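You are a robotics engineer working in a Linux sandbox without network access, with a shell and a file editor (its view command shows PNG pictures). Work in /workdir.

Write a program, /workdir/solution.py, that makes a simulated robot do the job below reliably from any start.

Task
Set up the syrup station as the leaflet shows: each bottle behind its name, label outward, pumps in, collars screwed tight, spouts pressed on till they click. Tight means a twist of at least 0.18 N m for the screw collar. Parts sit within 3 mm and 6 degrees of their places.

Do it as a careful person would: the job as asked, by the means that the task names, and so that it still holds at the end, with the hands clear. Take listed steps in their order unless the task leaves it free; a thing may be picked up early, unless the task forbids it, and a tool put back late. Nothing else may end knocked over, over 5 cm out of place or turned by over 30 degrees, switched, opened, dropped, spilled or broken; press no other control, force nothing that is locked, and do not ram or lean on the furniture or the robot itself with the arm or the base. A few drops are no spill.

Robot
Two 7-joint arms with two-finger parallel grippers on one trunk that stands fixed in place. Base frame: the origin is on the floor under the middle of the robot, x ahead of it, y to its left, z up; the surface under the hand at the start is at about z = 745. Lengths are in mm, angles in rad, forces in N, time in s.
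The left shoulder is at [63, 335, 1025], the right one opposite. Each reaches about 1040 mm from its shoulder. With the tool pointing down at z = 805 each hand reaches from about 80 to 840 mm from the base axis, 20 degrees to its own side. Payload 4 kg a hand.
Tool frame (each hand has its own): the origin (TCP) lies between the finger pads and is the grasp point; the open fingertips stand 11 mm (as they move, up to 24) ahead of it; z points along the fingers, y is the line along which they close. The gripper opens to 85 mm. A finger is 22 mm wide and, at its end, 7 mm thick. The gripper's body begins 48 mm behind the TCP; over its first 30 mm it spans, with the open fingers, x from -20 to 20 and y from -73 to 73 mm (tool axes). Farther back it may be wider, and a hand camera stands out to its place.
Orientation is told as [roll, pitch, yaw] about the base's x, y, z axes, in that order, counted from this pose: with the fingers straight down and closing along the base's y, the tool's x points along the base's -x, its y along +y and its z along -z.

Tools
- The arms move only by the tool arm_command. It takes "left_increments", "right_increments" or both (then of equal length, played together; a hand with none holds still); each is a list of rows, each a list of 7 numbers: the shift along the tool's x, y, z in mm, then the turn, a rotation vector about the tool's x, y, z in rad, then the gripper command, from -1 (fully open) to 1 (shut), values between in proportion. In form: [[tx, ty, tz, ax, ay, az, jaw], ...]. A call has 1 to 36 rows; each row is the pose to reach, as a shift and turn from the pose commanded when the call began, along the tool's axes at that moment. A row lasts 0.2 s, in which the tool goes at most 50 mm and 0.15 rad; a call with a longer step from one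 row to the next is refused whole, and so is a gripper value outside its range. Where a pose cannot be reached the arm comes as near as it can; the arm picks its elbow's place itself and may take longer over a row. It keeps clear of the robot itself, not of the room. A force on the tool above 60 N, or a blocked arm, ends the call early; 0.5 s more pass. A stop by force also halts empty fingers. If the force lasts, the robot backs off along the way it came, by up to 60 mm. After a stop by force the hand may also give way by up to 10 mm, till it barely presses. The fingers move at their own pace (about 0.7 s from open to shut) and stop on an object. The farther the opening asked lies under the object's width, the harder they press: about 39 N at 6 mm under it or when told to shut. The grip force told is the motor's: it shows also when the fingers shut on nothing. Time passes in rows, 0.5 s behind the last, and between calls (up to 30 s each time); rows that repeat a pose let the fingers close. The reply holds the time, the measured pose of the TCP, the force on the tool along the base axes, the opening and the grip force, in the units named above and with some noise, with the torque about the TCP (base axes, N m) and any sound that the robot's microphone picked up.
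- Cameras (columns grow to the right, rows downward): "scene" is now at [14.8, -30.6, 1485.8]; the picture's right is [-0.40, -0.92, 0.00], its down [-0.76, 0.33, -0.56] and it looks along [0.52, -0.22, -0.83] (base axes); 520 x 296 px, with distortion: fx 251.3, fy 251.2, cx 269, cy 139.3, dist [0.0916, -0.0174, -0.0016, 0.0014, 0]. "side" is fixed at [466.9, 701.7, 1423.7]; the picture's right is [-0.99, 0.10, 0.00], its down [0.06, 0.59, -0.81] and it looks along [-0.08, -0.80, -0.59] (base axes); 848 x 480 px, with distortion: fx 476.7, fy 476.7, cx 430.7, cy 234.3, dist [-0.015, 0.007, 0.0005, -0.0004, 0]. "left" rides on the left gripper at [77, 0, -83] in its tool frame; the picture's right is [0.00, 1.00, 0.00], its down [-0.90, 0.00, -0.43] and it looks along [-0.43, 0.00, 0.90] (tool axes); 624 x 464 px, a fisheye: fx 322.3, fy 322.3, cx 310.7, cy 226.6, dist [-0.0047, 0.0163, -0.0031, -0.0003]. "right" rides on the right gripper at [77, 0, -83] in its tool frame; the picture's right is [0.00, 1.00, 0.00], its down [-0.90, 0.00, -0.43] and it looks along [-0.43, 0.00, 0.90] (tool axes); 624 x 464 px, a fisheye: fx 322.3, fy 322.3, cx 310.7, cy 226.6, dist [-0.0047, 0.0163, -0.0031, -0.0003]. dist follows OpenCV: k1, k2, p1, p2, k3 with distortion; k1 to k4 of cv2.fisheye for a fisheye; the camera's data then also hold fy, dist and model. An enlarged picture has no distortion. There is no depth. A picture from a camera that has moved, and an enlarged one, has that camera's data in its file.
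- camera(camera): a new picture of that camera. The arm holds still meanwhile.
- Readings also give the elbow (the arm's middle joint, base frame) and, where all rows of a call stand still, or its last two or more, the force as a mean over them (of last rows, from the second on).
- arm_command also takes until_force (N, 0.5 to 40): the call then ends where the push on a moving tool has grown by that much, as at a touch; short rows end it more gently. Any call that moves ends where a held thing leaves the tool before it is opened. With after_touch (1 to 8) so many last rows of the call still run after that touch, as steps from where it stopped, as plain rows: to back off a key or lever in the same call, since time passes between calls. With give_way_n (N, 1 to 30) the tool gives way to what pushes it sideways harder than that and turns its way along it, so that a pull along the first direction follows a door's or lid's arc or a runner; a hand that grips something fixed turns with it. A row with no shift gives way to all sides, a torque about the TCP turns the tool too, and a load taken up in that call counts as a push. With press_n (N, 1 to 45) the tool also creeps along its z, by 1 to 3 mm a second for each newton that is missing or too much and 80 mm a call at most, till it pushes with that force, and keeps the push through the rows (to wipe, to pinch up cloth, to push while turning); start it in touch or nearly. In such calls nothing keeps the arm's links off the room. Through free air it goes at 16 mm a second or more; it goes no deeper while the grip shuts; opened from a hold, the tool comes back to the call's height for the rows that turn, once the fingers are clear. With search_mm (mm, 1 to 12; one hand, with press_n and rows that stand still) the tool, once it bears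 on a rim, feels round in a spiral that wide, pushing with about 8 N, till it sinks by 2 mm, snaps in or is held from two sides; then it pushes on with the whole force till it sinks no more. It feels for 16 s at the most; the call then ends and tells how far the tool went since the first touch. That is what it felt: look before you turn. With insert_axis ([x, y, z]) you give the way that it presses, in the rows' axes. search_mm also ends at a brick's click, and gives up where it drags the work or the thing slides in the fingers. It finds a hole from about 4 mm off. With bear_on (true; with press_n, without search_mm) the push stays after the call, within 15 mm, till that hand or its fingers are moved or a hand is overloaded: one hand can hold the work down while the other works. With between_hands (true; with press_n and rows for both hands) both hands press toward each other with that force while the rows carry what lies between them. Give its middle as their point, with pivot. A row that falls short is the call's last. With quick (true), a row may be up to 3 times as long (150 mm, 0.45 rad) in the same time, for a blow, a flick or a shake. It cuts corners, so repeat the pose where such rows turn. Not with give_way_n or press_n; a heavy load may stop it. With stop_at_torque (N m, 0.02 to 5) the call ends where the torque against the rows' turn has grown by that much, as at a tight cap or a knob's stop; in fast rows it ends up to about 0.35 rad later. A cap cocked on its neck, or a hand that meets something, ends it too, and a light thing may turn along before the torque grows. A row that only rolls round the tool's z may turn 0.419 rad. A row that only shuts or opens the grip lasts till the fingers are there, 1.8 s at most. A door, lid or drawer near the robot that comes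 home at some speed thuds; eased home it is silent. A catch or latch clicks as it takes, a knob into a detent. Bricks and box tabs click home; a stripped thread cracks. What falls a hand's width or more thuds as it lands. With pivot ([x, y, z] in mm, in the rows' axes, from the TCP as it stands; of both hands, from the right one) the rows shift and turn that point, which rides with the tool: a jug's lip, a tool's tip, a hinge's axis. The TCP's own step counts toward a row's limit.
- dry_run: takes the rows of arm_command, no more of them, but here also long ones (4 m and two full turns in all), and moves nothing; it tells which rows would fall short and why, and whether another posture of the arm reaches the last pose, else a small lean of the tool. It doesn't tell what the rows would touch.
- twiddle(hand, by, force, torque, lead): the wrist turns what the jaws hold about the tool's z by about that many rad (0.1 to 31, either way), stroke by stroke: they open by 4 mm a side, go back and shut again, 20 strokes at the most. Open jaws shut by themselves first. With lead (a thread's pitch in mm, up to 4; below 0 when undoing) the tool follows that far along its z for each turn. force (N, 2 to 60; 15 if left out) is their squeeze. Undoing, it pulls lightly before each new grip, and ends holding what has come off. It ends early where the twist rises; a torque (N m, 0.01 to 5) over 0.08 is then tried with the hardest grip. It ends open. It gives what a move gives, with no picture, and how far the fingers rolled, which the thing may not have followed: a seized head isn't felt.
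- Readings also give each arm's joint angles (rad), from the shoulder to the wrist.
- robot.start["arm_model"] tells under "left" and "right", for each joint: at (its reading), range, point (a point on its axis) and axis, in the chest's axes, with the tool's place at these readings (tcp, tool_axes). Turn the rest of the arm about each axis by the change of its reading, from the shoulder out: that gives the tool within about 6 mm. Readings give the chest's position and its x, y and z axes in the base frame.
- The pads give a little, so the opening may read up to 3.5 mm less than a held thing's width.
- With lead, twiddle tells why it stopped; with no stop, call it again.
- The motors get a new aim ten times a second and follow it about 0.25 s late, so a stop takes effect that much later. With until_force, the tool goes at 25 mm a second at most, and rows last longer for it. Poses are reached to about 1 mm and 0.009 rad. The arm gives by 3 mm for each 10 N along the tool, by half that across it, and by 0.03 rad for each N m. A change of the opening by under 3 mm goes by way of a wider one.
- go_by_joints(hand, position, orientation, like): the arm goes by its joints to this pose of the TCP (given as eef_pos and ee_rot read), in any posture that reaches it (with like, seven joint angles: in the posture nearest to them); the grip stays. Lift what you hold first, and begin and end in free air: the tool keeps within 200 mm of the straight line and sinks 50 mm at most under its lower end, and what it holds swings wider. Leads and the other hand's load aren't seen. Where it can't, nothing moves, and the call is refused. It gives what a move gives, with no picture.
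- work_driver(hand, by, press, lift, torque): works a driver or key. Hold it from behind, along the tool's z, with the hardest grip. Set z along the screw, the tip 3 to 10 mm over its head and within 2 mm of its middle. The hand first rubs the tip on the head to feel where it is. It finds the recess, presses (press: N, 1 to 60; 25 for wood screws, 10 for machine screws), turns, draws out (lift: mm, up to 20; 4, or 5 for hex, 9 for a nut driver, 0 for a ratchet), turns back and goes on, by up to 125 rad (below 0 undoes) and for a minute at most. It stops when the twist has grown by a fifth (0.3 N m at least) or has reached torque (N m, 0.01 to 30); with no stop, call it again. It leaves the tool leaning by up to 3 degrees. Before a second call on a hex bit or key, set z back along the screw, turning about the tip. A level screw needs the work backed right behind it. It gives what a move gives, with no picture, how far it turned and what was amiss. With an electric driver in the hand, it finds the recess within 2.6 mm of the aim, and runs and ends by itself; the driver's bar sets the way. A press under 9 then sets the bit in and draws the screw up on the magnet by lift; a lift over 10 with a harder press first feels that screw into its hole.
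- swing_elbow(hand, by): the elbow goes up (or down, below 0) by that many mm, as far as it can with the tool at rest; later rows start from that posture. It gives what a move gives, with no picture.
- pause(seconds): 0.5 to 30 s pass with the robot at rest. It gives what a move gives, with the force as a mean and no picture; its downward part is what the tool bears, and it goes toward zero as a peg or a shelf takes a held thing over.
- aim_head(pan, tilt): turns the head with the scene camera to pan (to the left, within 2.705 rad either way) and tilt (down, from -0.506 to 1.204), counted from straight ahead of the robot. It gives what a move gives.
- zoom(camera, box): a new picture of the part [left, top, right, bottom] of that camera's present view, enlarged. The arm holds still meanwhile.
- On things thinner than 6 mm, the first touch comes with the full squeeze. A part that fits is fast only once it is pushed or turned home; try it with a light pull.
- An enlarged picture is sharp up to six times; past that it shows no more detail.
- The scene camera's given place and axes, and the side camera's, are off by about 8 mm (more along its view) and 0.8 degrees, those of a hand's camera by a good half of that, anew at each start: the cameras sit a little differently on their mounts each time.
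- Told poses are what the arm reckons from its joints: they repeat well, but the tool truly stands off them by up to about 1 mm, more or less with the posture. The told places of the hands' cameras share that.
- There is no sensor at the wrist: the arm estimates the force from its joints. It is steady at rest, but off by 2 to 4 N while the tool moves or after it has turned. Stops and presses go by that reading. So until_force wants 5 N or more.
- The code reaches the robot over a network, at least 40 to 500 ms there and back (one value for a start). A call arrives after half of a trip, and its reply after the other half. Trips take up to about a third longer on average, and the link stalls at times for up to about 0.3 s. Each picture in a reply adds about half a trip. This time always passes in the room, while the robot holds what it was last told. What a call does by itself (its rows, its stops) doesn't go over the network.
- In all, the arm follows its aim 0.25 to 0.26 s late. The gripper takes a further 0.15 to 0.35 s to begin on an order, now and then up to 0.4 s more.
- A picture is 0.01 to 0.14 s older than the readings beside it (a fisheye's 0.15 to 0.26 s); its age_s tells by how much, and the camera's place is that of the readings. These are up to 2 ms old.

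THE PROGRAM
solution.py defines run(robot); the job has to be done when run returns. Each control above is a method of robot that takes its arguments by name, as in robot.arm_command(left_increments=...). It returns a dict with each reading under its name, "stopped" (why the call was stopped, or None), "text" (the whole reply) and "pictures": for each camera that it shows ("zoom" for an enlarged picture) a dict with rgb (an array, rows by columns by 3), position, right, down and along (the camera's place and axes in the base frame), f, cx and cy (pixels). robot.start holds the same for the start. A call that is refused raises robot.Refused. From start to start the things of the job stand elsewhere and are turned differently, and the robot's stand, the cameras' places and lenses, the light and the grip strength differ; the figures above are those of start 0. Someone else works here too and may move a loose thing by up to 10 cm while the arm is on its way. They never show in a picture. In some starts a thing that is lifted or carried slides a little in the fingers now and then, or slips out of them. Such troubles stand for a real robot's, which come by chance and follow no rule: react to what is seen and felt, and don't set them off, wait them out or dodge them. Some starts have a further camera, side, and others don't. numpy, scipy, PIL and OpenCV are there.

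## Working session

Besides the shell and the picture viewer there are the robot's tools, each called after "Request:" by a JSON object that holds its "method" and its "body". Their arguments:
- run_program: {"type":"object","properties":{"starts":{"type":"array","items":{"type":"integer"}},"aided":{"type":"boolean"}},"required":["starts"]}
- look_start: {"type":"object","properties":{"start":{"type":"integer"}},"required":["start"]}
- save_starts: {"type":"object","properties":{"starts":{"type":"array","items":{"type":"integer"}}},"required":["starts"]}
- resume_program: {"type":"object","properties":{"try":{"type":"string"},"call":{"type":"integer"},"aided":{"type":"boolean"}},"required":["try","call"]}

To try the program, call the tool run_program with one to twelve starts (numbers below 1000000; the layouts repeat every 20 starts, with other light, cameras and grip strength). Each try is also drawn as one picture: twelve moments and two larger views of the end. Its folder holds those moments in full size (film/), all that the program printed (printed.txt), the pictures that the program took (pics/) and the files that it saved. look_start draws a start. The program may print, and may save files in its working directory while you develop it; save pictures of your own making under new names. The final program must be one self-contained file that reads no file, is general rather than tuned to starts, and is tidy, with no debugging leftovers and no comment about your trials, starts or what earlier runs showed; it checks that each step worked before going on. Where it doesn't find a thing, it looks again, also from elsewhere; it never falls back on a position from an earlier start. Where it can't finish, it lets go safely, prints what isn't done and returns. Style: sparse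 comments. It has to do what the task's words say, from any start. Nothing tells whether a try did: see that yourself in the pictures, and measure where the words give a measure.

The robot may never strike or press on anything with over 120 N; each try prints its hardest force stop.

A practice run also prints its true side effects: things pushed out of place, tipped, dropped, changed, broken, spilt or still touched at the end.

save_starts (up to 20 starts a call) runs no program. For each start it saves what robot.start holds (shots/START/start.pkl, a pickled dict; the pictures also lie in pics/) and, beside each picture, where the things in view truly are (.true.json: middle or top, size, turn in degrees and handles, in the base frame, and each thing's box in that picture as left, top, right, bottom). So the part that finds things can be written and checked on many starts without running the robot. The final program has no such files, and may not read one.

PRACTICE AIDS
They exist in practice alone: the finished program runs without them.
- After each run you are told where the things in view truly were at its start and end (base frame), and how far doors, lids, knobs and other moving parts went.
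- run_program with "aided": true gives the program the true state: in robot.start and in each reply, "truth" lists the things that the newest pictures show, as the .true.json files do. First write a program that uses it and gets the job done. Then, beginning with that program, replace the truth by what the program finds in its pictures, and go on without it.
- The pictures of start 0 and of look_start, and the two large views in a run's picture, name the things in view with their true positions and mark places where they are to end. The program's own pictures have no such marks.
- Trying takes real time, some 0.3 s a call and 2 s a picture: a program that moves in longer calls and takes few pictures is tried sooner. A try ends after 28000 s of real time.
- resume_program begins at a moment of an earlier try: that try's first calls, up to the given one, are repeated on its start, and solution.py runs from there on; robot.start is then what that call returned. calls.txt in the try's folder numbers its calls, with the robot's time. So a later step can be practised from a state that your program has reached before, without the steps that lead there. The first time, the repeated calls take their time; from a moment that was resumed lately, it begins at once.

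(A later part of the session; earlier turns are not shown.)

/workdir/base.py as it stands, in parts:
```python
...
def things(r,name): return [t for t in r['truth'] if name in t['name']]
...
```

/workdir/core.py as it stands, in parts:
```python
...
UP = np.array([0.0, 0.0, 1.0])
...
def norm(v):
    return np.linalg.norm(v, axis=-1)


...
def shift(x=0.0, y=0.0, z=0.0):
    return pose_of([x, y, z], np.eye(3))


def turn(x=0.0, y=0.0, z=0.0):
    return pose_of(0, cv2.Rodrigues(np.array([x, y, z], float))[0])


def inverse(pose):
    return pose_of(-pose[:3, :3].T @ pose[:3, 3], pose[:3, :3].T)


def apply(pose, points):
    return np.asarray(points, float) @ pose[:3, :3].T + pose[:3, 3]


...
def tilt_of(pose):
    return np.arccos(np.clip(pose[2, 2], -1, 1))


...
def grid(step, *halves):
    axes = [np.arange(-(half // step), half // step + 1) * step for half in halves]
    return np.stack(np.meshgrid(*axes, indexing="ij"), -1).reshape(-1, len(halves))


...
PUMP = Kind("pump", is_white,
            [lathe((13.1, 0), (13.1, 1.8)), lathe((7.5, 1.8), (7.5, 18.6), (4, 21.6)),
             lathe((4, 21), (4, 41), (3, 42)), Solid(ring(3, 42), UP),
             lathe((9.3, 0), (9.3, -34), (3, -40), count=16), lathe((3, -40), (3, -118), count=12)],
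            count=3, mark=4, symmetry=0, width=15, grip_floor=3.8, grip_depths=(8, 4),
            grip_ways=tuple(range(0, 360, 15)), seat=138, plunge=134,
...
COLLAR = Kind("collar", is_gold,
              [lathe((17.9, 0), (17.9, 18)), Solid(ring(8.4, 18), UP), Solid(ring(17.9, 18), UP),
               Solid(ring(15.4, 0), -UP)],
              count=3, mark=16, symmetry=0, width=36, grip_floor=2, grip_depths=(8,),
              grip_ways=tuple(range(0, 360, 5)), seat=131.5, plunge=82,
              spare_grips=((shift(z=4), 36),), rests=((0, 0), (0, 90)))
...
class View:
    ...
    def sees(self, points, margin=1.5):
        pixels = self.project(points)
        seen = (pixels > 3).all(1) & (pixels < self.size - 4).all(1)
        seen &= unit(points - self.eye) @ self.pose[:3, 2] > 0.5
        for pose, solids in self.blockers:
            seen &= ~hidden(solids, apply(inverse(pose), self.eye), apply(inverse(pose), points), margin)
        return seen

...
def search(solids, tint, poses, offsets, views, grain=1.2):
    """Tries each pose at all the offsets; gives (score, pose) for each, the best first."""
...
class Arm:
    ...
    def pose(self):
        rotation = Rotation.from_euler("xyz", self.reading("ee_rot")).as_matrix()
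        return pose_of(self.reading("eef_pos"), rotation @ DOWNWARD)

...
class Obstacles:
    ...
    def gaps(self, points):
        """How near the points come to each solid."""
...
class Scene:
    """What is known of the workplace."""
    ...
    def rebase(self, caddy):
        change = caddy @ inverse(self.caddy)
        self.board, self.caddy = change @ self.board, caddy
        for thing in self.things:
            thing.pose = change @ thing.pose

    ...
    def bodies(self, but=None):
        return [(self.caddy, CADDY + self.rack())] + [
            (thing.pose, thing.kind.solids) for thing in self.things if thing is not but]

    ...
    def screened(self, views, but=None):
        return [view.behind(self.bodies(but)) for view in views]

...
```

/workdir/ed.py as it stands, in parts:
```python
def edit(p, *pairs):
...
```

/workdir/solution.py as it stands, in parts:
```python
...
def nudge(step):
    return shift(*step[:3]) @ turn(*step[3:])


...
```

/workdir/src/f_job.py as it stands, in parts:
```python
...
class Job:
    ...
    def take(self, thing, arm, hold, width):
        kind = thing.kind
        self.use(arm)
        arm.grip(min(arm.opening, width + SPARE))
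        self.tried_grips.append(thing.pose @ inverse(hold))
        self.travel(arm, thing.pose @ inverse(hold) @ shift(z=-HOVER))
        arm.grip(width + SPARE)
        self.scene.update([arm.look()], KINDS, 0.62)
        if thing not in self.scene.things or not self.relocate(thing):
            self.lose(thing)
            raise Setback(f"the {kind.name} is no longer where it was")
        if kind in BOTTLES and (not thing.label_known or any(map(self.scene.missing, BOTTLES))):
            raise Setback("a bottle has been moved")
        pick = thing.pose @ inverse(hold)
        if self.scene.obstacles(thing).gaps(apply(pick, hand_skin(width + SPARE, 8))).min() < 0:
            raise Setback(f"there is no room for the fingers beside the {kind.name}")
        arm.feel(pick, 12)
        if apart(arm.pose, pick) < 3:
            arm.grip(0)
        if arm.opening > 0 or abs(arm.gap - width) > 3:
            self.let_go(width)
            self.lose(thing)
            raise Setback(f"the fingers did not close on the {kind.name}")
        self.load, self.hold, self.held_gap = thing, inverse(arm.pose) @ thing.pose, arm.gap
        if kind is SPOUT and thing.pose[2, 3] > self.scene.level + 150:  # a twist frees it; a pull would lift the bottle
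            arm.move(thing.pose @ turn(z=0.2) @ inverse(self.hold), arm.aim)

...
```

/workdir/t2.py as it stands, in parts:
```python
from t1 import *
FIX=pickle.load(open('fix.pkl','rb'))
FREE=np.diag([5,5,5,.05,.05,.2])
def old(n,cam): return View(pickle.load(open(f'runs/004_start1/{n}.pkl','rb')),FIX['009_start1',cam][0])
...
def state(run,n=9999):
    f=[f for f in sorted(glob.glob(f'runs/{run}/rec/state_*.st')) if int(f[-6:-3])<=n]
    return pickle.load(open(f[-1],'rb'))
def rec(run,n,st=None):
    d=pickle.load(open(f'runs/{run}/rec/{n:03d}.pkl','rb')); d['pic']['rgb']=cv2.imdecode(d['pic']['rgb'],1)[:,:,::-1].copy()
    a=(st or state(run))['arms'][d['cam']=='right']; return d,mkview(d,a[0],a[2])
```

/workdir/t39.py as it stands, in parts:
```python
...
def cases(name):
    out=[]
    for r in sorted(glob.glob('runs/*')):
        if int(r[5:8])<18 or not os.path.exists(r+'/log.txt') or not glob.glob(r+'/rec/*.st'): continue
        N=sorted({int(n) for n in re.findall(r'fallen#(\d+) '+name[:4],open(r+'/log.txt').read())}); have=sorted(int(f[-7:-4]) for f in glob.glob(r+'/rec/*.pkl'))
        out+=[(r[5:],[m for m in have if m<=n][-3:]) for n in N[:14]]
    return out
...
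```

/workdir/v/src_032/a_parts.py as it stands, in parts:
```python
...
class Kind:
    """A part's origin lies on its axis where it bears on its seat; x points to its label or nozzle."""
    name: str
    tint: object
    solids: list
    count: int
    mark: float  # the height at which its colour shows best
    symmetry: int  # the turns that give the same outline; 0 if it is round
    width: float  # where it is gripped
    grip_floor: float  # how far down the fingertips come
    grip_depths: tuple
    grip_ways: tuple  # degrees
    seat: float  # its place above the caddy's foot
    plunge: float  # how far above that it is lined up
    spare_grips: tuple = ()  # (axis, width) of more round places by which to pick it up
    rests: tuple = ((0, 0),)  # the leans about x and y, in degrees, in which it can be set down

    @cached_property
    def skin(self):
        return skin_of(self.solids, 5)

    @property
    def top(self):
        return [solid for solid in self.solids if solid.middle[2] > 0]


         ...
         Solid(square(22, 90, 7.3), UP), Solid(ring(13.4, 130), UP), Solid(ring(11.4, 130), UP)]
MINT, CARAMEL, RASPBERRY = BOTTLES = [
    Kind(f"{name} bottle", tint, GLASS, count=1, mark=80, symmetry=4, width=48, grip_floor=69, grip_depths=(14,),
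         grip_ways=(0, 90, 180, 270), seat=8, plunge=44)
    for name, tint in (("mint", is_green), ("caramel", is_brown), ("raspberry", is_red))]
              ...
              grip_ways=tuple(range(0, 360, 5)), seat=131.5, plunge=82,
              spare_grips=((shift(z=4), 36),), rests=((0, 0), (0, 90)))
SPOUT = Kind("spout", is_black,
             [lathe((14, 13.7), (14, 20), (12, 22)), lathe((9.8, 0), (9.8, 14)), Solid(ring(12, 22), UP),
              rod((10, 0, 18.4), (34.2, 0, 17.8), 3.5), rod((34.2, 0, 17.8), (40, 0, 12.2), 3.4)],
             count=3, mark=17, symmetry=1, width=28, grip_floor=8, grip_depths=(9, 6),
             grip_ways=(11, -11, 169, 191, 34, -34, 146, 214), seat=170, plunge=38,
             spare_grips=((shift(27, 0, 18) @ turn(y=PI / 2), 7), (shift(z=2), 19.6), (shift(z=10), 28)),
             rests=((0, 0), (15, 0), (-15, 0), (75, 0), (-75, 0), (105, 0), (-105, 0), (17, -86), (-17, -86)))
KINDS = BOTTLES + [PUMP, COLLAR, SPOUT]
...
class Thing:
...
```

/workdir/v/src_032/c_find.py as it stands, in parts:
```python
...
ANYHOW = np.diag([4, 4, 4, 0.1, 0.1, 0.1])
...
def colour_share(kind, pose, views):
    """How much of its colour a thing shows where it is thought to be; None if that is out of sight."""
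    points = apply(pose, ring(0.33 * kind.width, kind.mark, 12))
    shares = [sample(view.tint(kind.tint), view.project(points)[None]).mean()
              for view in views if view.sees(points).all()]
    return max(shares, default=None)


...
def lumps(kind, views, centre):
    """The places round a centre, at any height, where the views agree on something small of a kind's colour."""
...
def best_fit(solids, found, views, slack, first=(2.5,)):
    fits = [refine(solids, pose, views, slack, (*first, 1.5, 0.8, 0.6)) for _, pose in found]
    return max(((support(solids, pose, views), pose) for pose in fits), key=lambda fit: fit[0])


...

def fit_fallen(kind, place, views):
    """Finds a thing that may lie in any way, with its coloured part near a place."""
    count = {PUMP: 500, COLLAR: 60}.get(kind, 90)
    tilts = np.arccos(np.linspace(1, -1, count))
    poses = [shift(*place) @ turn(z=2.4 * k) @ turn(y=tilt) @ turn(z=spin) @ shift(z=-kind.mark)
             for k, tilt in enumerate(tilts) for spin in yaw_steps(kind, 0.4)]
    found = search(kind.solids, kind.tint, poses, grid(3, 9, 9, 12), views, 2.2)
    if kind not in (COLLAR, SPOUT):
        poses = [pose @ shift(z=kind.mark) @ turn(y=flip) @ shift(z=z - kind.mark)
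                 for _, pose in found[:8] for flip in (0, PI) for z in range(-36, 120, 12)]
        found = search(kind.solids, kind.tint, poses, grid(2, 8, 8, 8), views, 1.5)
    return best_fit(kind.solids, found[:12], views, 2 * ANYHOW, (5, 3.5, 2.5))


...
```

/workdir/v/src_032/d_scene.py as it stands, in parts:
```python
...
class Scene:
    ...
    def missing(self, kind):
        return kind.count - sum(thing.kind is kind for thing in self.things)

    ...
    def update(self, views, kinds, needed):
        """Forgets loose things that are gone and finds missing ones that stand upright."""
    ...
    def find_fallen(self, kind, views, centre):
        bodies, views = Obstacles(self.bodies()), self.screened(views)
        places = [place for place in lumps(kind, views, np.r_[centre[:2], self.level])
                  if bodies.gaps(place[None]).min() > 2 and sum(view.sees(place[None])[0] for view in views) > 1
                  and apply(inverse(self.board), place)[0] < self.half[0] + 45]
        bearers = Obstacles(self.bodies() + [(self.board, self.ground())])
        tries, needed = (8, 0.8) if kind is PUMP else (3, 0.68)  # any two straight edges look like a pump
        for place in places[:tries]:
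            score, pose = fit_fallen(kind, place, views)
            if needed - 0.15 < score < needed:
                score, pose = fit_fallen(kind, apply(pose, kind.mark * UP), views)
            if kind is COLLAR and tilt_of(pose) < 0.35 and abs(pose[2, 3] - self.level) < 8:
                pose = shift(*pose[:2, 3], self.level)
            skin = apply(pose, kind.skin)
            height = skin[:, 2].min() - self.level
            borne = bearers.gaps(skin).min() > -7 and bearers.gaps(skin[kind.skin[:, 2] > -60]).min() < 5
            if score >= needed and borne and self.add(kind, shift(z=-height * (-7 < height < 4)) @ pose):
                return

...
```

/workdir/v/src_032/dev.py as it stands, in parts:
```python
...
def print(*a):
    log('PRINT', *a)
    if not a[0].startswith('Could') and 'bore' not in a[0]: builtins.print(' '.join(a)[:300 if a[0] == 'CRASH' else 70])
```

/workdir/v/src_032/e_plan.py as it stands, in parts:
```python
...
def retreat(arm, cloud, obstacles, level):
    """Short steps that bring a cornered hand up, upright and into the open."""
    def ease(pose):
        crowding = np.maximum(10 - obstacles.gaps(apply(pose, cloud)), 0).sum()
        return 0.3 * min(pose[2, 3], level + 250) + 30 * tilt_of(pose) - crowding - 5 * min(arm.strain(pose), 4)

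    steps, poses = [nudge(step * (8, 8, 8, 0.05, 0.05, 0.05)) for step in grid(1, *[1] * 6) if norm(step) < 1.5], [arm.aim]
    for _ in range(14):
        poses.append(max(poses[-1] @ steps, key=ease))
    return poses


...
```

```bash
cd /workdir && (timeout 400 python t39.py c 0 > v/a.txt 2>&1 & timeout 400 python t39.py c 1 > v/b.txt 2>&1; wait); cat v/a.txt v/b.txt | sort | tail -30; awk '/left the tool/{f=1} f' runs/033_start163/log.txt | grep "INJECT\|PRINT Could\|found#\|relay\|put_down\|fallen" | cut -c1-140 | tail -32
```

```text
033 160 316 90 3 free 0.80+ 2s|stable 0.81+ 2s
033 167 317 90 3 free 0.70+ 2s|stable 0.73+ 2s
[(('free', 'right', True), 1), (('stable', 'right', True), 1)]
[(('free', 'right', True), 1), (('stable', 'right', True), 1)]
     found#399 spou [ 424.  -209.8  756.2]/0 err [-0.7  0.8 -0.8] yaw -1.2 tilt 0
PRINT Could not fit the spout of the raspberry bottle: the right arm was stopped: stopped in row 8 (right hand): the held thing left the too
#447-449 t872 put_down ()  cpu 0.0
     fallen#456 spou 0.54 [ 420.1 -377.   775.8]/124 err [-2.1  0.7  7.8] yaw -32.7 tilt 72
     fallen#456 spou 0.53 [ 427.5 -373.8  769.8]/132 err [1.8 4.2 5.9] yaw -31.2 tilt 72
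     fallen#456 spou 0.31 [ 353.7 -445.4  759.3]/115 err [-55.1 -38.   -9.1] yaw 89.9 tilt 72
     fallen#456 spou 0.55 [ 537.2 -160.3  796.9]/95 err [  25.6  -95.  -156.7] yaw -66.9 tilt 0
     fallen#456 spou 0.45 [ 538.1 -160.3  796.2]/125 err [  12.7  -96.5 -143.5] yaw 9.0 tilt 0
     fallen#464 spou 0.58 [ 422.  -378.1  773.6]/148 err [-1.6  0.5  1.9] yaw -25.7 tilt 72
     fallen#464 spou 0.67 [ 418.1 -377.   762. ]/71 err [-3.1  0.8 -2.1] yaw -34.9 tilt 72
     fallen#464 spou 0.36 [ 324.1 -417.8  776.3]/157 err [-86.7 -26.6  -2.6] yaw 79.2 tilt 72
     fallen#464 spou 0.34 [ 386.3 -426.   777.5]/149 err [-22.8 -26.2   0. ] yaw 121.8 tilt 72
     fallen#474 spou 0.54 [712.1 145.1 788.5]/152 err [ 209.3  144.3 -165.3] yaw -168.6 tilt 0
     fallen#474 spou 0.55 [718.3 146.1 775.3]/129 err [ 206.8  146.2 -180.3] yaw -142.3 tilt 0
     fallen#474 spou 0.50 [692.5 232.1 753.2]/114 err [ 171.5  240.7 -192.1] yaw -89.1 tilt 0
     fallen#474 spou 0.58 [727.4  12.3 790.5]/132 err [ 207.    -7.8 -152.1] yaw 86.3 tilt 0
     fallen#474 spou 0.60 [727.1  12.5 790.6]/129 err [ 206.5   -7.5 -151.7] yaw 86.7 tilt 0
     fallen#481 spou 0.50 [701.   18.6 755.3]/113 err [ 182.8    0.3 -193.1] yaw 103.9 tilt 0
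     fallen#481 spou 0.52 [723.1   6.6 796.6]/62 err [ 220.4   17.8 -139.1] yaw -84.1 tilt 0
     fallen#481 spou 0.57 [713.9 -20.6 808.8]/79 err [ 188.7  -33.8 -121. ] yaw -9.9 tilt 0
     fallen#481 spou 0.62 [704.9 -13.9 799.1]/81 err [ 208.6  -21.6 -149.5] yaw -144.4 tilt 0
PRINT Could not fit the spout of the raspberry bottle: it was not found.
     fallen#489 spou 0.55 [ 420.5 -377.5  772.9]/129 err [-2.1  0.2  5.4] yaw -30.8 tilt 72
     fallen#489 spou 0.54 [ 417.7 -377.7  768.4]/98 err [-3.2  0.2 -0.1] yaw -36.2 tilt 72
     fallen#489 spou 0.33 [ 355.  -443.9  764.3]/110 err [-54.2 -38.1  -8.9] yaw 81.8 tilt 72
     fallen#489 spou 0.48 [ 535.2 -162.7  812. ]/108 err [  35.4  -94.8 -138.7] yaw -163.2 tilt 0
     fallen#497 spou 0.70 [ 418.3 -376.7  762.8]/71 err [-2.2  1.2 -0.8] yaw -33.1 tilt 72
     found#497 spou [ 418.3 -376.7  765.4]/71 err [-2.2  1.2  1.8] yaw -33.1 tilt 72
#505-523 t1245 put_down ([406.5 195.6 759.2]/0)  cpu 5.4
#497-523 t1245 relay (spou[409. 195. 758.] [ 522.5 -155.3  926.2]/0) -> True cpu 74.2
PRINT Could not fit the spout of the raspberry bottle: there is no clear way for the right hand.
     found#528 spou [403.9 196.5 757.3]/0 err [-0.6 -0.4  0.3] yaw -0.3 tilt 0
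```

```bash
cd /workdir && python - <<'E'
from ed import edit
edit('src/a_parts.py',("""in which it can be set down
""","""in which it can be set down
    lies: tuple = ()  # the tilts and spins, in degrees, in which it comes to rest after a fall
"""),
("""rests=((0, 0), (0, 90)))""","""rests=((0, 0), (0, 90)), lies=((0, 0), (90, 0), (180, 0)))"""),
("""(17, -86), (-17, -86)))""","""(17, -86), (-17, -86)),
             lies=((0, 0), (19, 0), (180, 0), *((72.5, spin) for spin in range(70, 300, 20))))"""))
edit('src/c_find.py',("""def fit_fallen(""",'''def fit_lying(kind, place, views, level):
    """Finds a thing that lies on the board, with its coloured part near a place."""
    poses = [shift(*place) @ turn(z=yaw) @ turn(y=tilt) @ turn(z=spin) @ shift(z=-kind.mark)
             for tilt, spin in np.radians(kind.lies) for yaw in np.radians(range(0, 360, 10))]
    poses = [shift(z=level - apply(pose, kind.skin)[:, 2].min()) @ pose for pose in poses]
    found = search(kind.solids, kind.tint, poses, grid(1.5, 15, 15, 0), views, 1.4)
    return best_fit(kind.solids, found[:6], views, 2 * ANYHOW, (3.5, 2.5))


def fit_fallen('''))
E
./mk dev; cat > t40.py <<'E'
from t39 import *
kind=SPOUT; t0=time.time(); J=[];G=[]
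for run,ns in [c for c in cases(kind.name) if c[0]>='03'][::-1][int(sys.argv[1])::2]:
    st=state(run,ns[-1]); R=[rec(run,n,st) for n in ns]; R=[x for x in R if x[0]['tag']=='hunt' and x[0]['cam']==R[-1][0]['cam']]
    if len(R)<2 or time.time()-t0>400: continue
    sc=Scene(*st['scene']); sc.rack_holes=st['holes']; sc.things=[Thing(KINDS[t[0]],t[1],t[2]) for t in st['things'] if t[2] is not None]; sc.rebase(st['arms'][R[0][0]['cam']=='right'][1]); views=sc.screened([v for _,v in R])
    T=[t for d,_ in R for t in d['truth'] if 'spout' in t['name']]; v=views[0]; e=v.pose[:3,3]; a=v.pose[:3,2]; c=e+a*(sc.level+20-e[2])/a[2]; bodies=Obstacles(sc.bodies())
    for p in [p for p in lumps(kind,views,np.r_[c[:2],sc.level]) if bodies.gaps(p[None]).min()>2 and sum(v.sees(p[None])[0] for v in views)>1 and apply(inverse(sc.board),p)[0]<sc.half[0]+45][:3]:
        s,q=fit_lying(kind,p,views,sc.level); t=min(T,key=lambda t:norm(p-t['centre']),default=None); cs=colour_share(kind,q,views) or 0; h=apply(q,kind.skin)[:,2].min()-sc.level
        if t and norm(p-t['centre'])<32: G.append('%.2f/%.1f/%.0f%s'%(s,cs,h,'+' if norm(apply(q,[14.7,0,11])-t['centre'])<6 and abs(np.degrees(tilt_of(q))-t['tilt'])<12 else '-'))
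        else: J.append('%.2f/%.1f/%.0f'%(s,cs,h))
print('real',*sorted(G)); print('junk',*sorted(J)[::-1])
E
(timeout 560 python t40.py 0 > v/a.txt 2>&1 & timeout 560 python t40.py 1 > v/b.txt 2>&1; wait); cat v/a.txt v/b.txt
```

```text
1716 core.py
real 0.61/1.0/-1+ 0.66/1.0/-1+ 0.68/0.9/-1+ 0.68/1.0/-5+ 0.69/1.0/-0+ 0.69/1.0/-1+ 0.69/1.0/-1+ 0.71/0.9/-1+ 0.74/1.0/-7- 0.75/1.0/-1+ 0.77/1.0/-2+ 0.77/1.0/1+ 0.78/1.0/0+ 0.79/1.0/-3+ 0.86/1.0/-3+
junk 0.67/0.0/-4 0.62/0.0/0 0.61/0.0/2 0.60/0.0/-6 0.58/0.0/-1 0.53/0.8/6 0.53/0.8/-1 0.52/0.8/6 0.52/0.0/-0 0.51/0.9/6 0.50/1.0/3 0.49/0.0/5 0.47/0.9/-1 0.44/0.0/1 0.44/0.0/-0 0.42/0.7/5 0.42/0.2/-3 0.39/0.9/1 0.34/0.7/-8 0.33/0.9/-6 0.33/0.9/-5 0.30/1.0/-16 0.25/1.0/-5
real 0.65/1.0/8- 0.67/1.0/5- 0.69/0.9/-3+ 0.70/1.0/-1+ 0.71/0.9/-2+ 0.72/1.0/-1+ 0.74/0.9/-2+ 0.74/1.0/-2+ 0.74/1.0/0+ 0.75/0.9/1+ 0.75/1.0/0+ 0.76/1.0/-1+ 0.76/1.0/-2+ 0.76/1.0/-2+ 0.80/1.0/-2+ 0.84/1.0/-4+ 0.85/1.0/-1+ 0.87/1.0/-3+
junk 0.75/0.0/0 0.68/0.0/-3 0.61/0.0/-7 0.54/1.0/19 0.52/0.7/-1 0.50/0.0/-0 0.49/0.9/-6 0.45/0.4/-7 0.40/0.5/8 0.37/1.0/-5 0.36/0.9/-6 0.34/1.0/-18 0.33/0.7/-2 0.31/0.0/0 0.30/0.7/-13 0.26/0.0/0 0.23/0.0/0 0.22/0.0/0 0.00/0.0/0
```

```bash
cd /workdir && python - <<'E'
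from ed import edit
edit('src/d_scene.py',("        tries, needed = (8, 0.8)","            if kind is COLLAR and tilt_of","""        tries, bar = (8, 0.8) if kind is PUMP else (3, 0.68)  # any two straight edges look like a pump
        fits = [(partial(fit_lying, level=self.level), 0.6)] * bool(kind.lies) + [(fit_fallen, bar)]
        for (fit, needed), place in itertools.product(fits, places[:tries]):
            score, pose = fit(kind, place, views)
            if needed - 0.15 < score < needed:
                score, pose = fit(kind, apply(pose, kind.mark * UP), views)
            if score < needed or kind.lies and (colour_share(kind, pose, views) or 0) < 0.6:
                continue
"""),("if score >= needed and borne and","if borne and"))
E
./mk dev; grep -n "def colour_share" -A12 src/c_find.py; cat > t41.py <<'E'
from t39 import *
for kind,C in ((COLLAR,cases('collar')),(SPOUT,[c for c in cases('spout') if c[0] in('033_start163','030_start138','033_start166')][:8])):
  for run,ns in C[int(sys.argv[1])::2]:
    if run<'03': continue
    st=state(run,ns[-1]); R=[rec(run,n,st) for n in ns]; R=[x for x in R if x[0]['tag']=='hunt' and x[0]['cam']==R[-1][0]['cam']]
    if len(R)<2: continue
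    sc=Scene(*st['scene']); sc.rack_holes=st['holes']; sc.things=[Thing(KINDS[t[0]],t[1],t[2]) for t in st['things'] if t[2] is not None]; sc.rebase(st['arms'][R[0][0]['cam']=='right'][1]); views=[v for _,v in R]
    sc.update(views,KINDS,0.6); n=len(sc.things)
    T=[t for d,_ in R for t in d['truth'] if kind.name in t['name']]; v=views[0]; e=v.pose[:3,3]; a=v.pose[:3,2]; c=e+a*(sc.level+20-e[2])/a[2]; t0=time.time()
    if sc.missing(kind): sc.find_fallen(kind,views,c)
    out=''
    for th in sc.things[n:]:
        m=apply(th.pose,[14.7,0,11] if kind is SPOUT else [0,0,9]); t=min(T,key=lambda t:norm(m-t['centre'])); out='found err %.1f tilt %.0f/%d'%(norm(m-t['centre']),np.degrees(tilt_of(th.pose)),t['tilt'])
    print(kind.name,run,ns[-1],'fallen in view',{t['tilt'] for t in T if t['tilt']>10},out,'%.0fs'%(time.time()-t0))
E
(timeout 560 python t41.py 0 > v/a.txt 2>&1 & timeout 560 python t41.py 1 > v/b.txt 2>&1; wait); cat v/a.txt v/b.txt
```

```text
1719 core.py
60:def colour_share(kind, pose, views):
61-    """How much of its colour a thing shows where it is thought to be; None if that is out of sight."""
62-    points = apply(pose, ring(0.33 * kind.width, kind.mark, 12))
63-    shares = [sample(view.tint(kind.tint), view.project(points)[None]).mean()
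64-              for view in views if view.sees(points).all()]
65-    return max(shares, default=None)
66-
67-
68-def print_on_faces(pose, view):
69-    """For each face of a bottle, how much print it shows; nan for one that is out of sight."""
70-    amounts = np.full(4, np.nan)
71-    for k in range(4):
72-        face = pose @ turn(z=k * PI / 2) @ shift(24, 0, 57)
collar 033_start167 317 fallen in view {90} found err 0.8 tilt 88/90 6s
spout 030_start138 393 fallen in view {72} found err 2.9 tilt 75/72 10s
spout 033_start163 464 fallen in view {72} found err 3.3 tilt 71/72 11s
spout 033_start163 481 fallen in view {72}  103s
spout 033_start163 497 fallen in view {72} found err 3.1 tilt 71/72 10s
collar 033_start160 316 fallen in view {90} found err 1.0 tilt 90/90 6s
spout 033_start163 456 fallen in view {72} found err 3.2 tilt 72/72 10s
spout 033_start163 474 fallen in view {72}  125s
spout 033_start163 489 fallen in view {72} found err 2.9 tilt 73/72 9s
spout 033_start166 391 fallen in view {180} found err 1.5 tilt 174/180 10s
```

```bash
cd /workdir && ./mk && awk 'length>120{print FILENAME": "FNR": "length}' src/{a_geo,a_parts,b_view,c_find,c_arm,d_scene,e_plan,f_job}.py; python -m pyflakes solution.py 2>&1 | head; python - <<'E'
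import ast,re,collections
s=open('/workdir/solution.py').read(); t=ast.parse(s)
names=[n.name for n in ast.walk(t) if isinstance(n,(ast.FunctionDef,ast.ClassDef))]+[x.id for n in t.body if isinstance(n,ast.Assign) for g in n.targets for x in ast.walk(g) if isinstance(x,ast.Name)]
print('unused',[n for n in names if len(re.findall(r'\b'+n+r'\b',s))<2])
for f in ast.walk(t):
    if isinstance(f,ast.FunctionDef):
        st={n.id for n in ast.walk(f) if isinstance(n,ast.Name) and isinstance(n.ctx,ast.Store)}|{a.arg for a in f.args.args}; ld={n.id for n in ast.walk(f) if isinstance(n,ast.Name) and isinstance(n.ctx,ast.Load)}
        if st-ld-{'_','self'}: print(f.name,st-ld-{'_','self'})
print(re.findall(r'open\(|pickle|truth|time\.',s))
E
cat src/b_view.py
```

```text
1719 core.py
src/e_plan.py: 68: 123
src/f_job.py: 287: 121
python3.13: No module named pyflakes
unused ['MINT', 'CARAMEL', 'RASPBERRY']
is_teal {'light'}
is_plain {'light'}
is_gold {'light'}
is_green {'light'}
is_brown {'light'}
is_red {'light'}
[]


class View:
    def __init__(self, picture, fix=np.eye(4), blockers=(), white=np.ones(3)):
        axes = np.array([picture["right"], picture["down"], picture["along"]], float).T
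        self.told = pose_of(picture["position"], Rotation.from_matrix(axes).as_matrix())
        self.pose = self.told @ fix
        self.focal = np.array([picture["f"], picture.get("fy", picture["f"])], float)
        self.centre = np.array([picture["cx"], picture["cy"]], float)
        self.model, self.dist = picture.get("model"), picture.get("dist")
        self.rgb = np.asarray(picture["rgb"], np.float32)
        self.size = np.array(self.rgb.shape[1::-1])
        self.blockers, self.white = list(blockers), white
        self.maps = {}

    @property
    def eye(self):
        return self.pose[:3, 3]

    def behind(self, bodies):
        view = copy.copy(self)
        view.blockers = self.blockers + bodies
        return view

    def project(self, points):
        p = (np.asarray(points, float) - self.eye) @ self.pose[:3, :3]
        xy = p[..., :2] / np.maximum(p[..., 2:], 1.0)
        if self.model == "fisheye":
            r = np.maximum(norm(xy), 1e-9)[..., None]
            t = np.arctan(r)
            xy = xy / r * t * np.polyval([*self.dist[::-1], 1], t * t)
        elif self.dist is not None:
            k1, k2, p1, p2, k3 = self.dist
            r2 = np.minimum((xy ** 2).sum(-1, keepdims=True), 2.5)
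            skew = np.array([p2, p1])
            xy = xy * (np.polyval([k3, k2, k1, 1], r2) + 2 * (xy @ skew)[..., None]) + r2 * skew
        return xy * self.focal + self.centre

    def box_around(self, points):
        pixels = self.project(points)
        middle = np.clip((pixels.min(0) + pixels.max(0)) / 2, 20, self.size - 20)
        half = np.maximum(np.ptp(pixels, axis=0) / 2, 40)
        return np.r_[np.maximum(middle - half, 0), np.minimum(middle + half, self.size)].astype(int).tolist()

    def scale(self, point):
        """Pixels to the mm at a point."""
        return norm(self.project(point + self.pose[:3, 0]) - self.project(point))

    def sees(self, points, margin=1.5):
        pixels = self.project(points)
        seen = (pixels > 3).all(1) & (pixels < self.size - 4).all(1)
        seen &= unit(points - self.eye) @ self.pose[:3, 2] > 0.5
        for pose, solids in self.blockers:
            seen &= ~hidden(solids, apply(inverse(pose), self.eye), apply(inverse(pose), points), margin)
        return seen

    @property
    def colour(self):
        """Brightness, red less green, and blue less green."""
        if "colour" not in self.maps:
            rgb = cv2.GaussianBlur(self.rgb / np.float32(self.white), (0, 0), 1.0)
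            rgb *= 85 / (np.median(rgb[::4, ::4].mean(2)) + 1)
            light = rgb.mean(2)
            hue = (rgb[..., [0, 2]] - rgb[..., [1]]) / (light[..., None] + 10)
            self.maps["colour"] = np.dstack([light / 120, hue])
        return self.maps["colour"]

    def tint(self, test):
        if test not in self.maps:
            self.maps[test] = np.float32(test(*np.moveaxis(self.colour, 2, 0)))
        return self.maps[test]

    def grain(self, blur):
        """The way that edges run, as a double angle."""
        if blur not in self.maps:
            smooth = cv2.GaussianBlur(self.colour, (0, 0), 0.6 * blur)
            dy, dx = (d * blur for d in np.gradient(smooth, axis=(0, 1)))
            xx, yy, xy = (dx * dx).sum(2), (dy * dy).sum(2), (dx * dy).sum(2)
            field = np.dstack([xx - yy, 2 * xy]) / (xx + yy + 0.03 ** 2)[..., None]
            self.maps[blur] = cv2.GaussianBlur(field, (0, 0), 0.5 * blur)
        return self.maps[blur]

    def edges(self, pixels, normals, reach):
        """For each pixel, how far along its normal the likeliest edge lies, and its strength."""
        along = np.arange(-np.ceil(reach) - 1, np.ceil(reach) + 1.1, 0.5)
        profile = sample(self.colour, pixels[:, None] + along[:, None] * normals[:, None])
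        strength = norm(profile[:, 2:] - profile[:, :-2])
        before, here, after = strength[:, :-2], strength[:, 1:-1], strength[:, 2:]
        peaks = np.sqrt(here) * (here >= before) * (here >= after)
        best = np.arange(len(pixels)), (peaks * np.exp(-0.5 * (along[2:-2] / reach) ** 2)).argmax(1)
        bend = np.minimum(before[best] - 2 * here[best] + after[best], -1e-6)
        between = np.clip((before[best] - after[best]) / (4 * bend), -0.25, 0.25)
        return along[2:-2][best[1]] + between, peaks[best] ** 2


def sample(image, pixels):
    return cv2.remap(image, np.float32(pixels), None, cv2.INTER_LINEAR, borderMode=cv2.BORDER_REPLICATE)


def hidden(solids, eye, points, margin):
    result = np.zeros(len(points), bool)
    rays = unit(points - eye)
    for solid in solids:
        near = norm(np.cross(rays, solid.middle - eye)) < solid.radius + margin
        if solid.faces is None and near.any():
            result[near] |= solid.hides(eye, points[near], margin)
    return result


def outline(solids, pose, view, spacing=1.5):
    """The points of a thing at which a view shows edges, with their normals in the picture."""
    eye = apply(inverse(pose), view.eye)
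    points, normals = [np.zeros((0, 3))], [np.zeros((0, 2))]
    for solid in solids:
        if solid.faces is not None and unit(eye - solid.middle) @ solid.faces < 0.1:
            continue
        pixels = view.project(apply(pose, solid.corners))
        hull = cv2.convexHull(np.float32(pixels), returnPoints=False)[:, 0]
        a, b = hull, np.roll(hull, -1)
        sides = solid.corners[b] - solid.corners[a]
        lengths = norm(np.cross(sides, unit(eye - solid.middle)))
        ends = np.cumsum(lengths)
        at = np.arange(spacing / 2, ends[-1], spacing)
        k = np.searchsorted(ends, at)
        points.append(solid.corners[b[k]] - sides[k] * ((ends[k] - at) / lengths[k])[:, None])
        normals.append(unit(pixels[b[k]] - pixels[a[k]])[:, ::-1] * [1, -1])
    points, normals = np.vstack(points), np.vstack(normals)
    seen = view.sees(apply(pose, points)) & ~hidden([s for s in solids if not s.clear], eye, points, -0.15)
    return points[seen], normals[seen]


def matches(solids, pose, view, reach):
    points, normals = outline(solids, pose, view)
    if len(points) < 8:
        return None
    pixels, scale = view.project(apply(pose, points)), view.scale(apply(pose, points.mean(0)))
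    offset, strength = view.edges(pixels, normals, max(2.0, reach * scale))
    return points, pixels + offset[:, None] * normals, normals / scale, ramp(strength, 0.01, 0.04)


def misses(match, pose, view):
    points, found, normals, weight = match
    return ((view.project(apply(pose, points)) - found) * normals).sum(1) * weight


def refine(solids, pose, views, slack, reaches):
    """Fits a pose to the edges. The rows of slack are the steps (base axes) that it may take."""
    def moved(x):
        step = x @ slack
        return pose_of(pose[:3, 3] + step[:3], turn(*step[3:])[:3, :3] @ pose[:3, :3])

    x = np.zeros(len(slack))
    for reach in reaches:
        found = [(match, view) for view in views if (match := matches(solids, moved(x), view, reach))]
        x = least_squares(lambda x: np.concatenate([0.5 * x] + [misses(m, moved(x), v) for m, v in found]),
                          x, loss="cauchy", f_scale=reach / 3, max_nfev=8).x
    return moved(x)


def support(solids, pose, views):
    """The share of a thing's visible outline on which the pictures have an edge."""
    hits, count = 0.0, 10
    for view in views:
        points, normals = outline(solids, pose, view)
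        if len(points):
            near = max(1.0, 0.4 * view.scale(apply(pose, points.mean(0))))
            offset, strength = view.edges(view.project(apply(pose, points)), normals, 3 * near)
            errors = offset - grid(0.5, *[1.5 * (len(views) > 1)] * 2) @ normals.T * near  # views disagree a little
            hits += (ramp(abs(errors), 1.4 * near, 0.7 * near) @ ramp(strength, 0.01, 0.025)).max()
            count += len(points)
    return hits / count


def search(solids, tint, poses, offsets, views, grain=1.2):
    """Tries each pose at all the offsets; gives (score, pose) for each, the best first."""
    results = []
    for pose in poses:
        total, count = np.zeros(len(offsets)), 10
        for view in views:
            points, normals = outline(solids, pose, view, 2.5 * grain)
            if len(points) < 5:
                continue
            world = apply(pose, points)
            blur = max(1, round(grain * view.scale(world.mean(0))))
            pixels = view.project(world)
            slopes = np.array([view.project(world + axis) - pixels for axis in np.eye(3)])
            pixels = np.float32(pixels + np.tensordot(offsets, slopes, 1))
            nx, ny = normals.T
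            total += np.tensordot(sample(view.grain(blur), pixels), np.c_[nx * nx - ny * ny, 2 * nx * ny])
            for side in (-1, 1):
                total -= side * sample(view.tint(tint), pixels + np.float32(side * 1.5 * blur * normals)).sum(1)
            count += len(points)
        results.append((total.max() / count, shift(*offsets[total.argmax()]) @ pose))
    return sorted(results, key=lambda result: -result[0])


def spot_caddy(view, caddy):
    """The caddy's pose as one view alone has it, or None."""
    turned = [caddy @ shift(z=z) @ turn(z=angle) for angle in np.linspace(-0.09, 0.09, 7) for z in (-9, 0, 9)]
    fits = [refine(CADDY_TOP[:1], pose, [view], np.diag([9, 9, 9, 0.01, 0.01, 0.05]), (4, 2.5, 1.2, 0.8))
            for _, pose in search(CADDY_TOP, is_plain, turned, grid(3, 39, 39, 0), [view], 2.5)[:5]]
    best = max(fits, key=lambda pose: support(CADDY_TOP, pose, [view]))
    return best if support(CADDY_TOP[:1], best, [view]) > 0.65 else None


def calibrate(sightings, caddy, mount, height_slack):
    """Fits a camera's true place on its mount and the caddy's pose to several views at once."""
    def unpack(x):
        fix = nudge(x[:6] * [5, 5, 7, 0.008, 0.008, 0.008])
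        for (_, view), sag in zip(sightings, x[10:].reshape(-1, 6) * [0.5, 0.5, 0.5, 0.0015, 0.0015, 0.003]):
            view.pose = view.told @ inverse(mount) @ nudge(sag) @ mount @ fix
        return caddy @ shift(*x[6:9] * [30, 30, height_slack]) @ turn(z=0.1 * x[9]), fix

    def errors(x):
        pose = unpack(x)[0]
        return np.concatenate([0.1 * x] + [0.3 * misses(match, pose, view) for match, view in sightings])

    x = least_squares(errors, np.zeros(10 + 6 * len(sightings))).x
    return unpack(least_squares(errors, x, loss="soft_l1", f_scale=0.15).x)
```

```bash
cd /workdir && python - <<'E'
from ed import edit
edit('src/e_plan.py',("""    steps, poses = [nudge(step * (8, 8, 8, 0.05, 0.05, 0.05)) for step in grid(1, *[1] * 6) if norm(step) < 1.5], [arm.aim]
""","""    steps = [nudge(step * (8, 8, 8, 0.05, 0.05, 0.05)) for step in grid(1, *[1] * 6) if norm(step) < 1.5]
    poses = [arm.aim]
"""))
edit('src/f_job.py',("# a twist frees it; a pull would lift the bottle","# a pull alone would lift the bottle"))
edit('src/a_parts.py',("MINT, CARAMEL, RASPBERRY = BOTTLES = [","BOTTLES = ["))
edit('t2.py',("from t1 import *\n","from t1 import *\nMINT,CARAMEL,RASPBERRY=BOTTLES\n"))
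E
./mk && awk 'length>120' solution.py; cp solution.py v/sol_034.py; rm -rf v/src_034; cp -r src v/src_034; tail -5 solution.py
```

```text
1720 core.py


def run(robot):
    left = Job(robot).work()
    print("Not done: " + "; ".join(left) + "." if left else "The syrup station is set up.")
```

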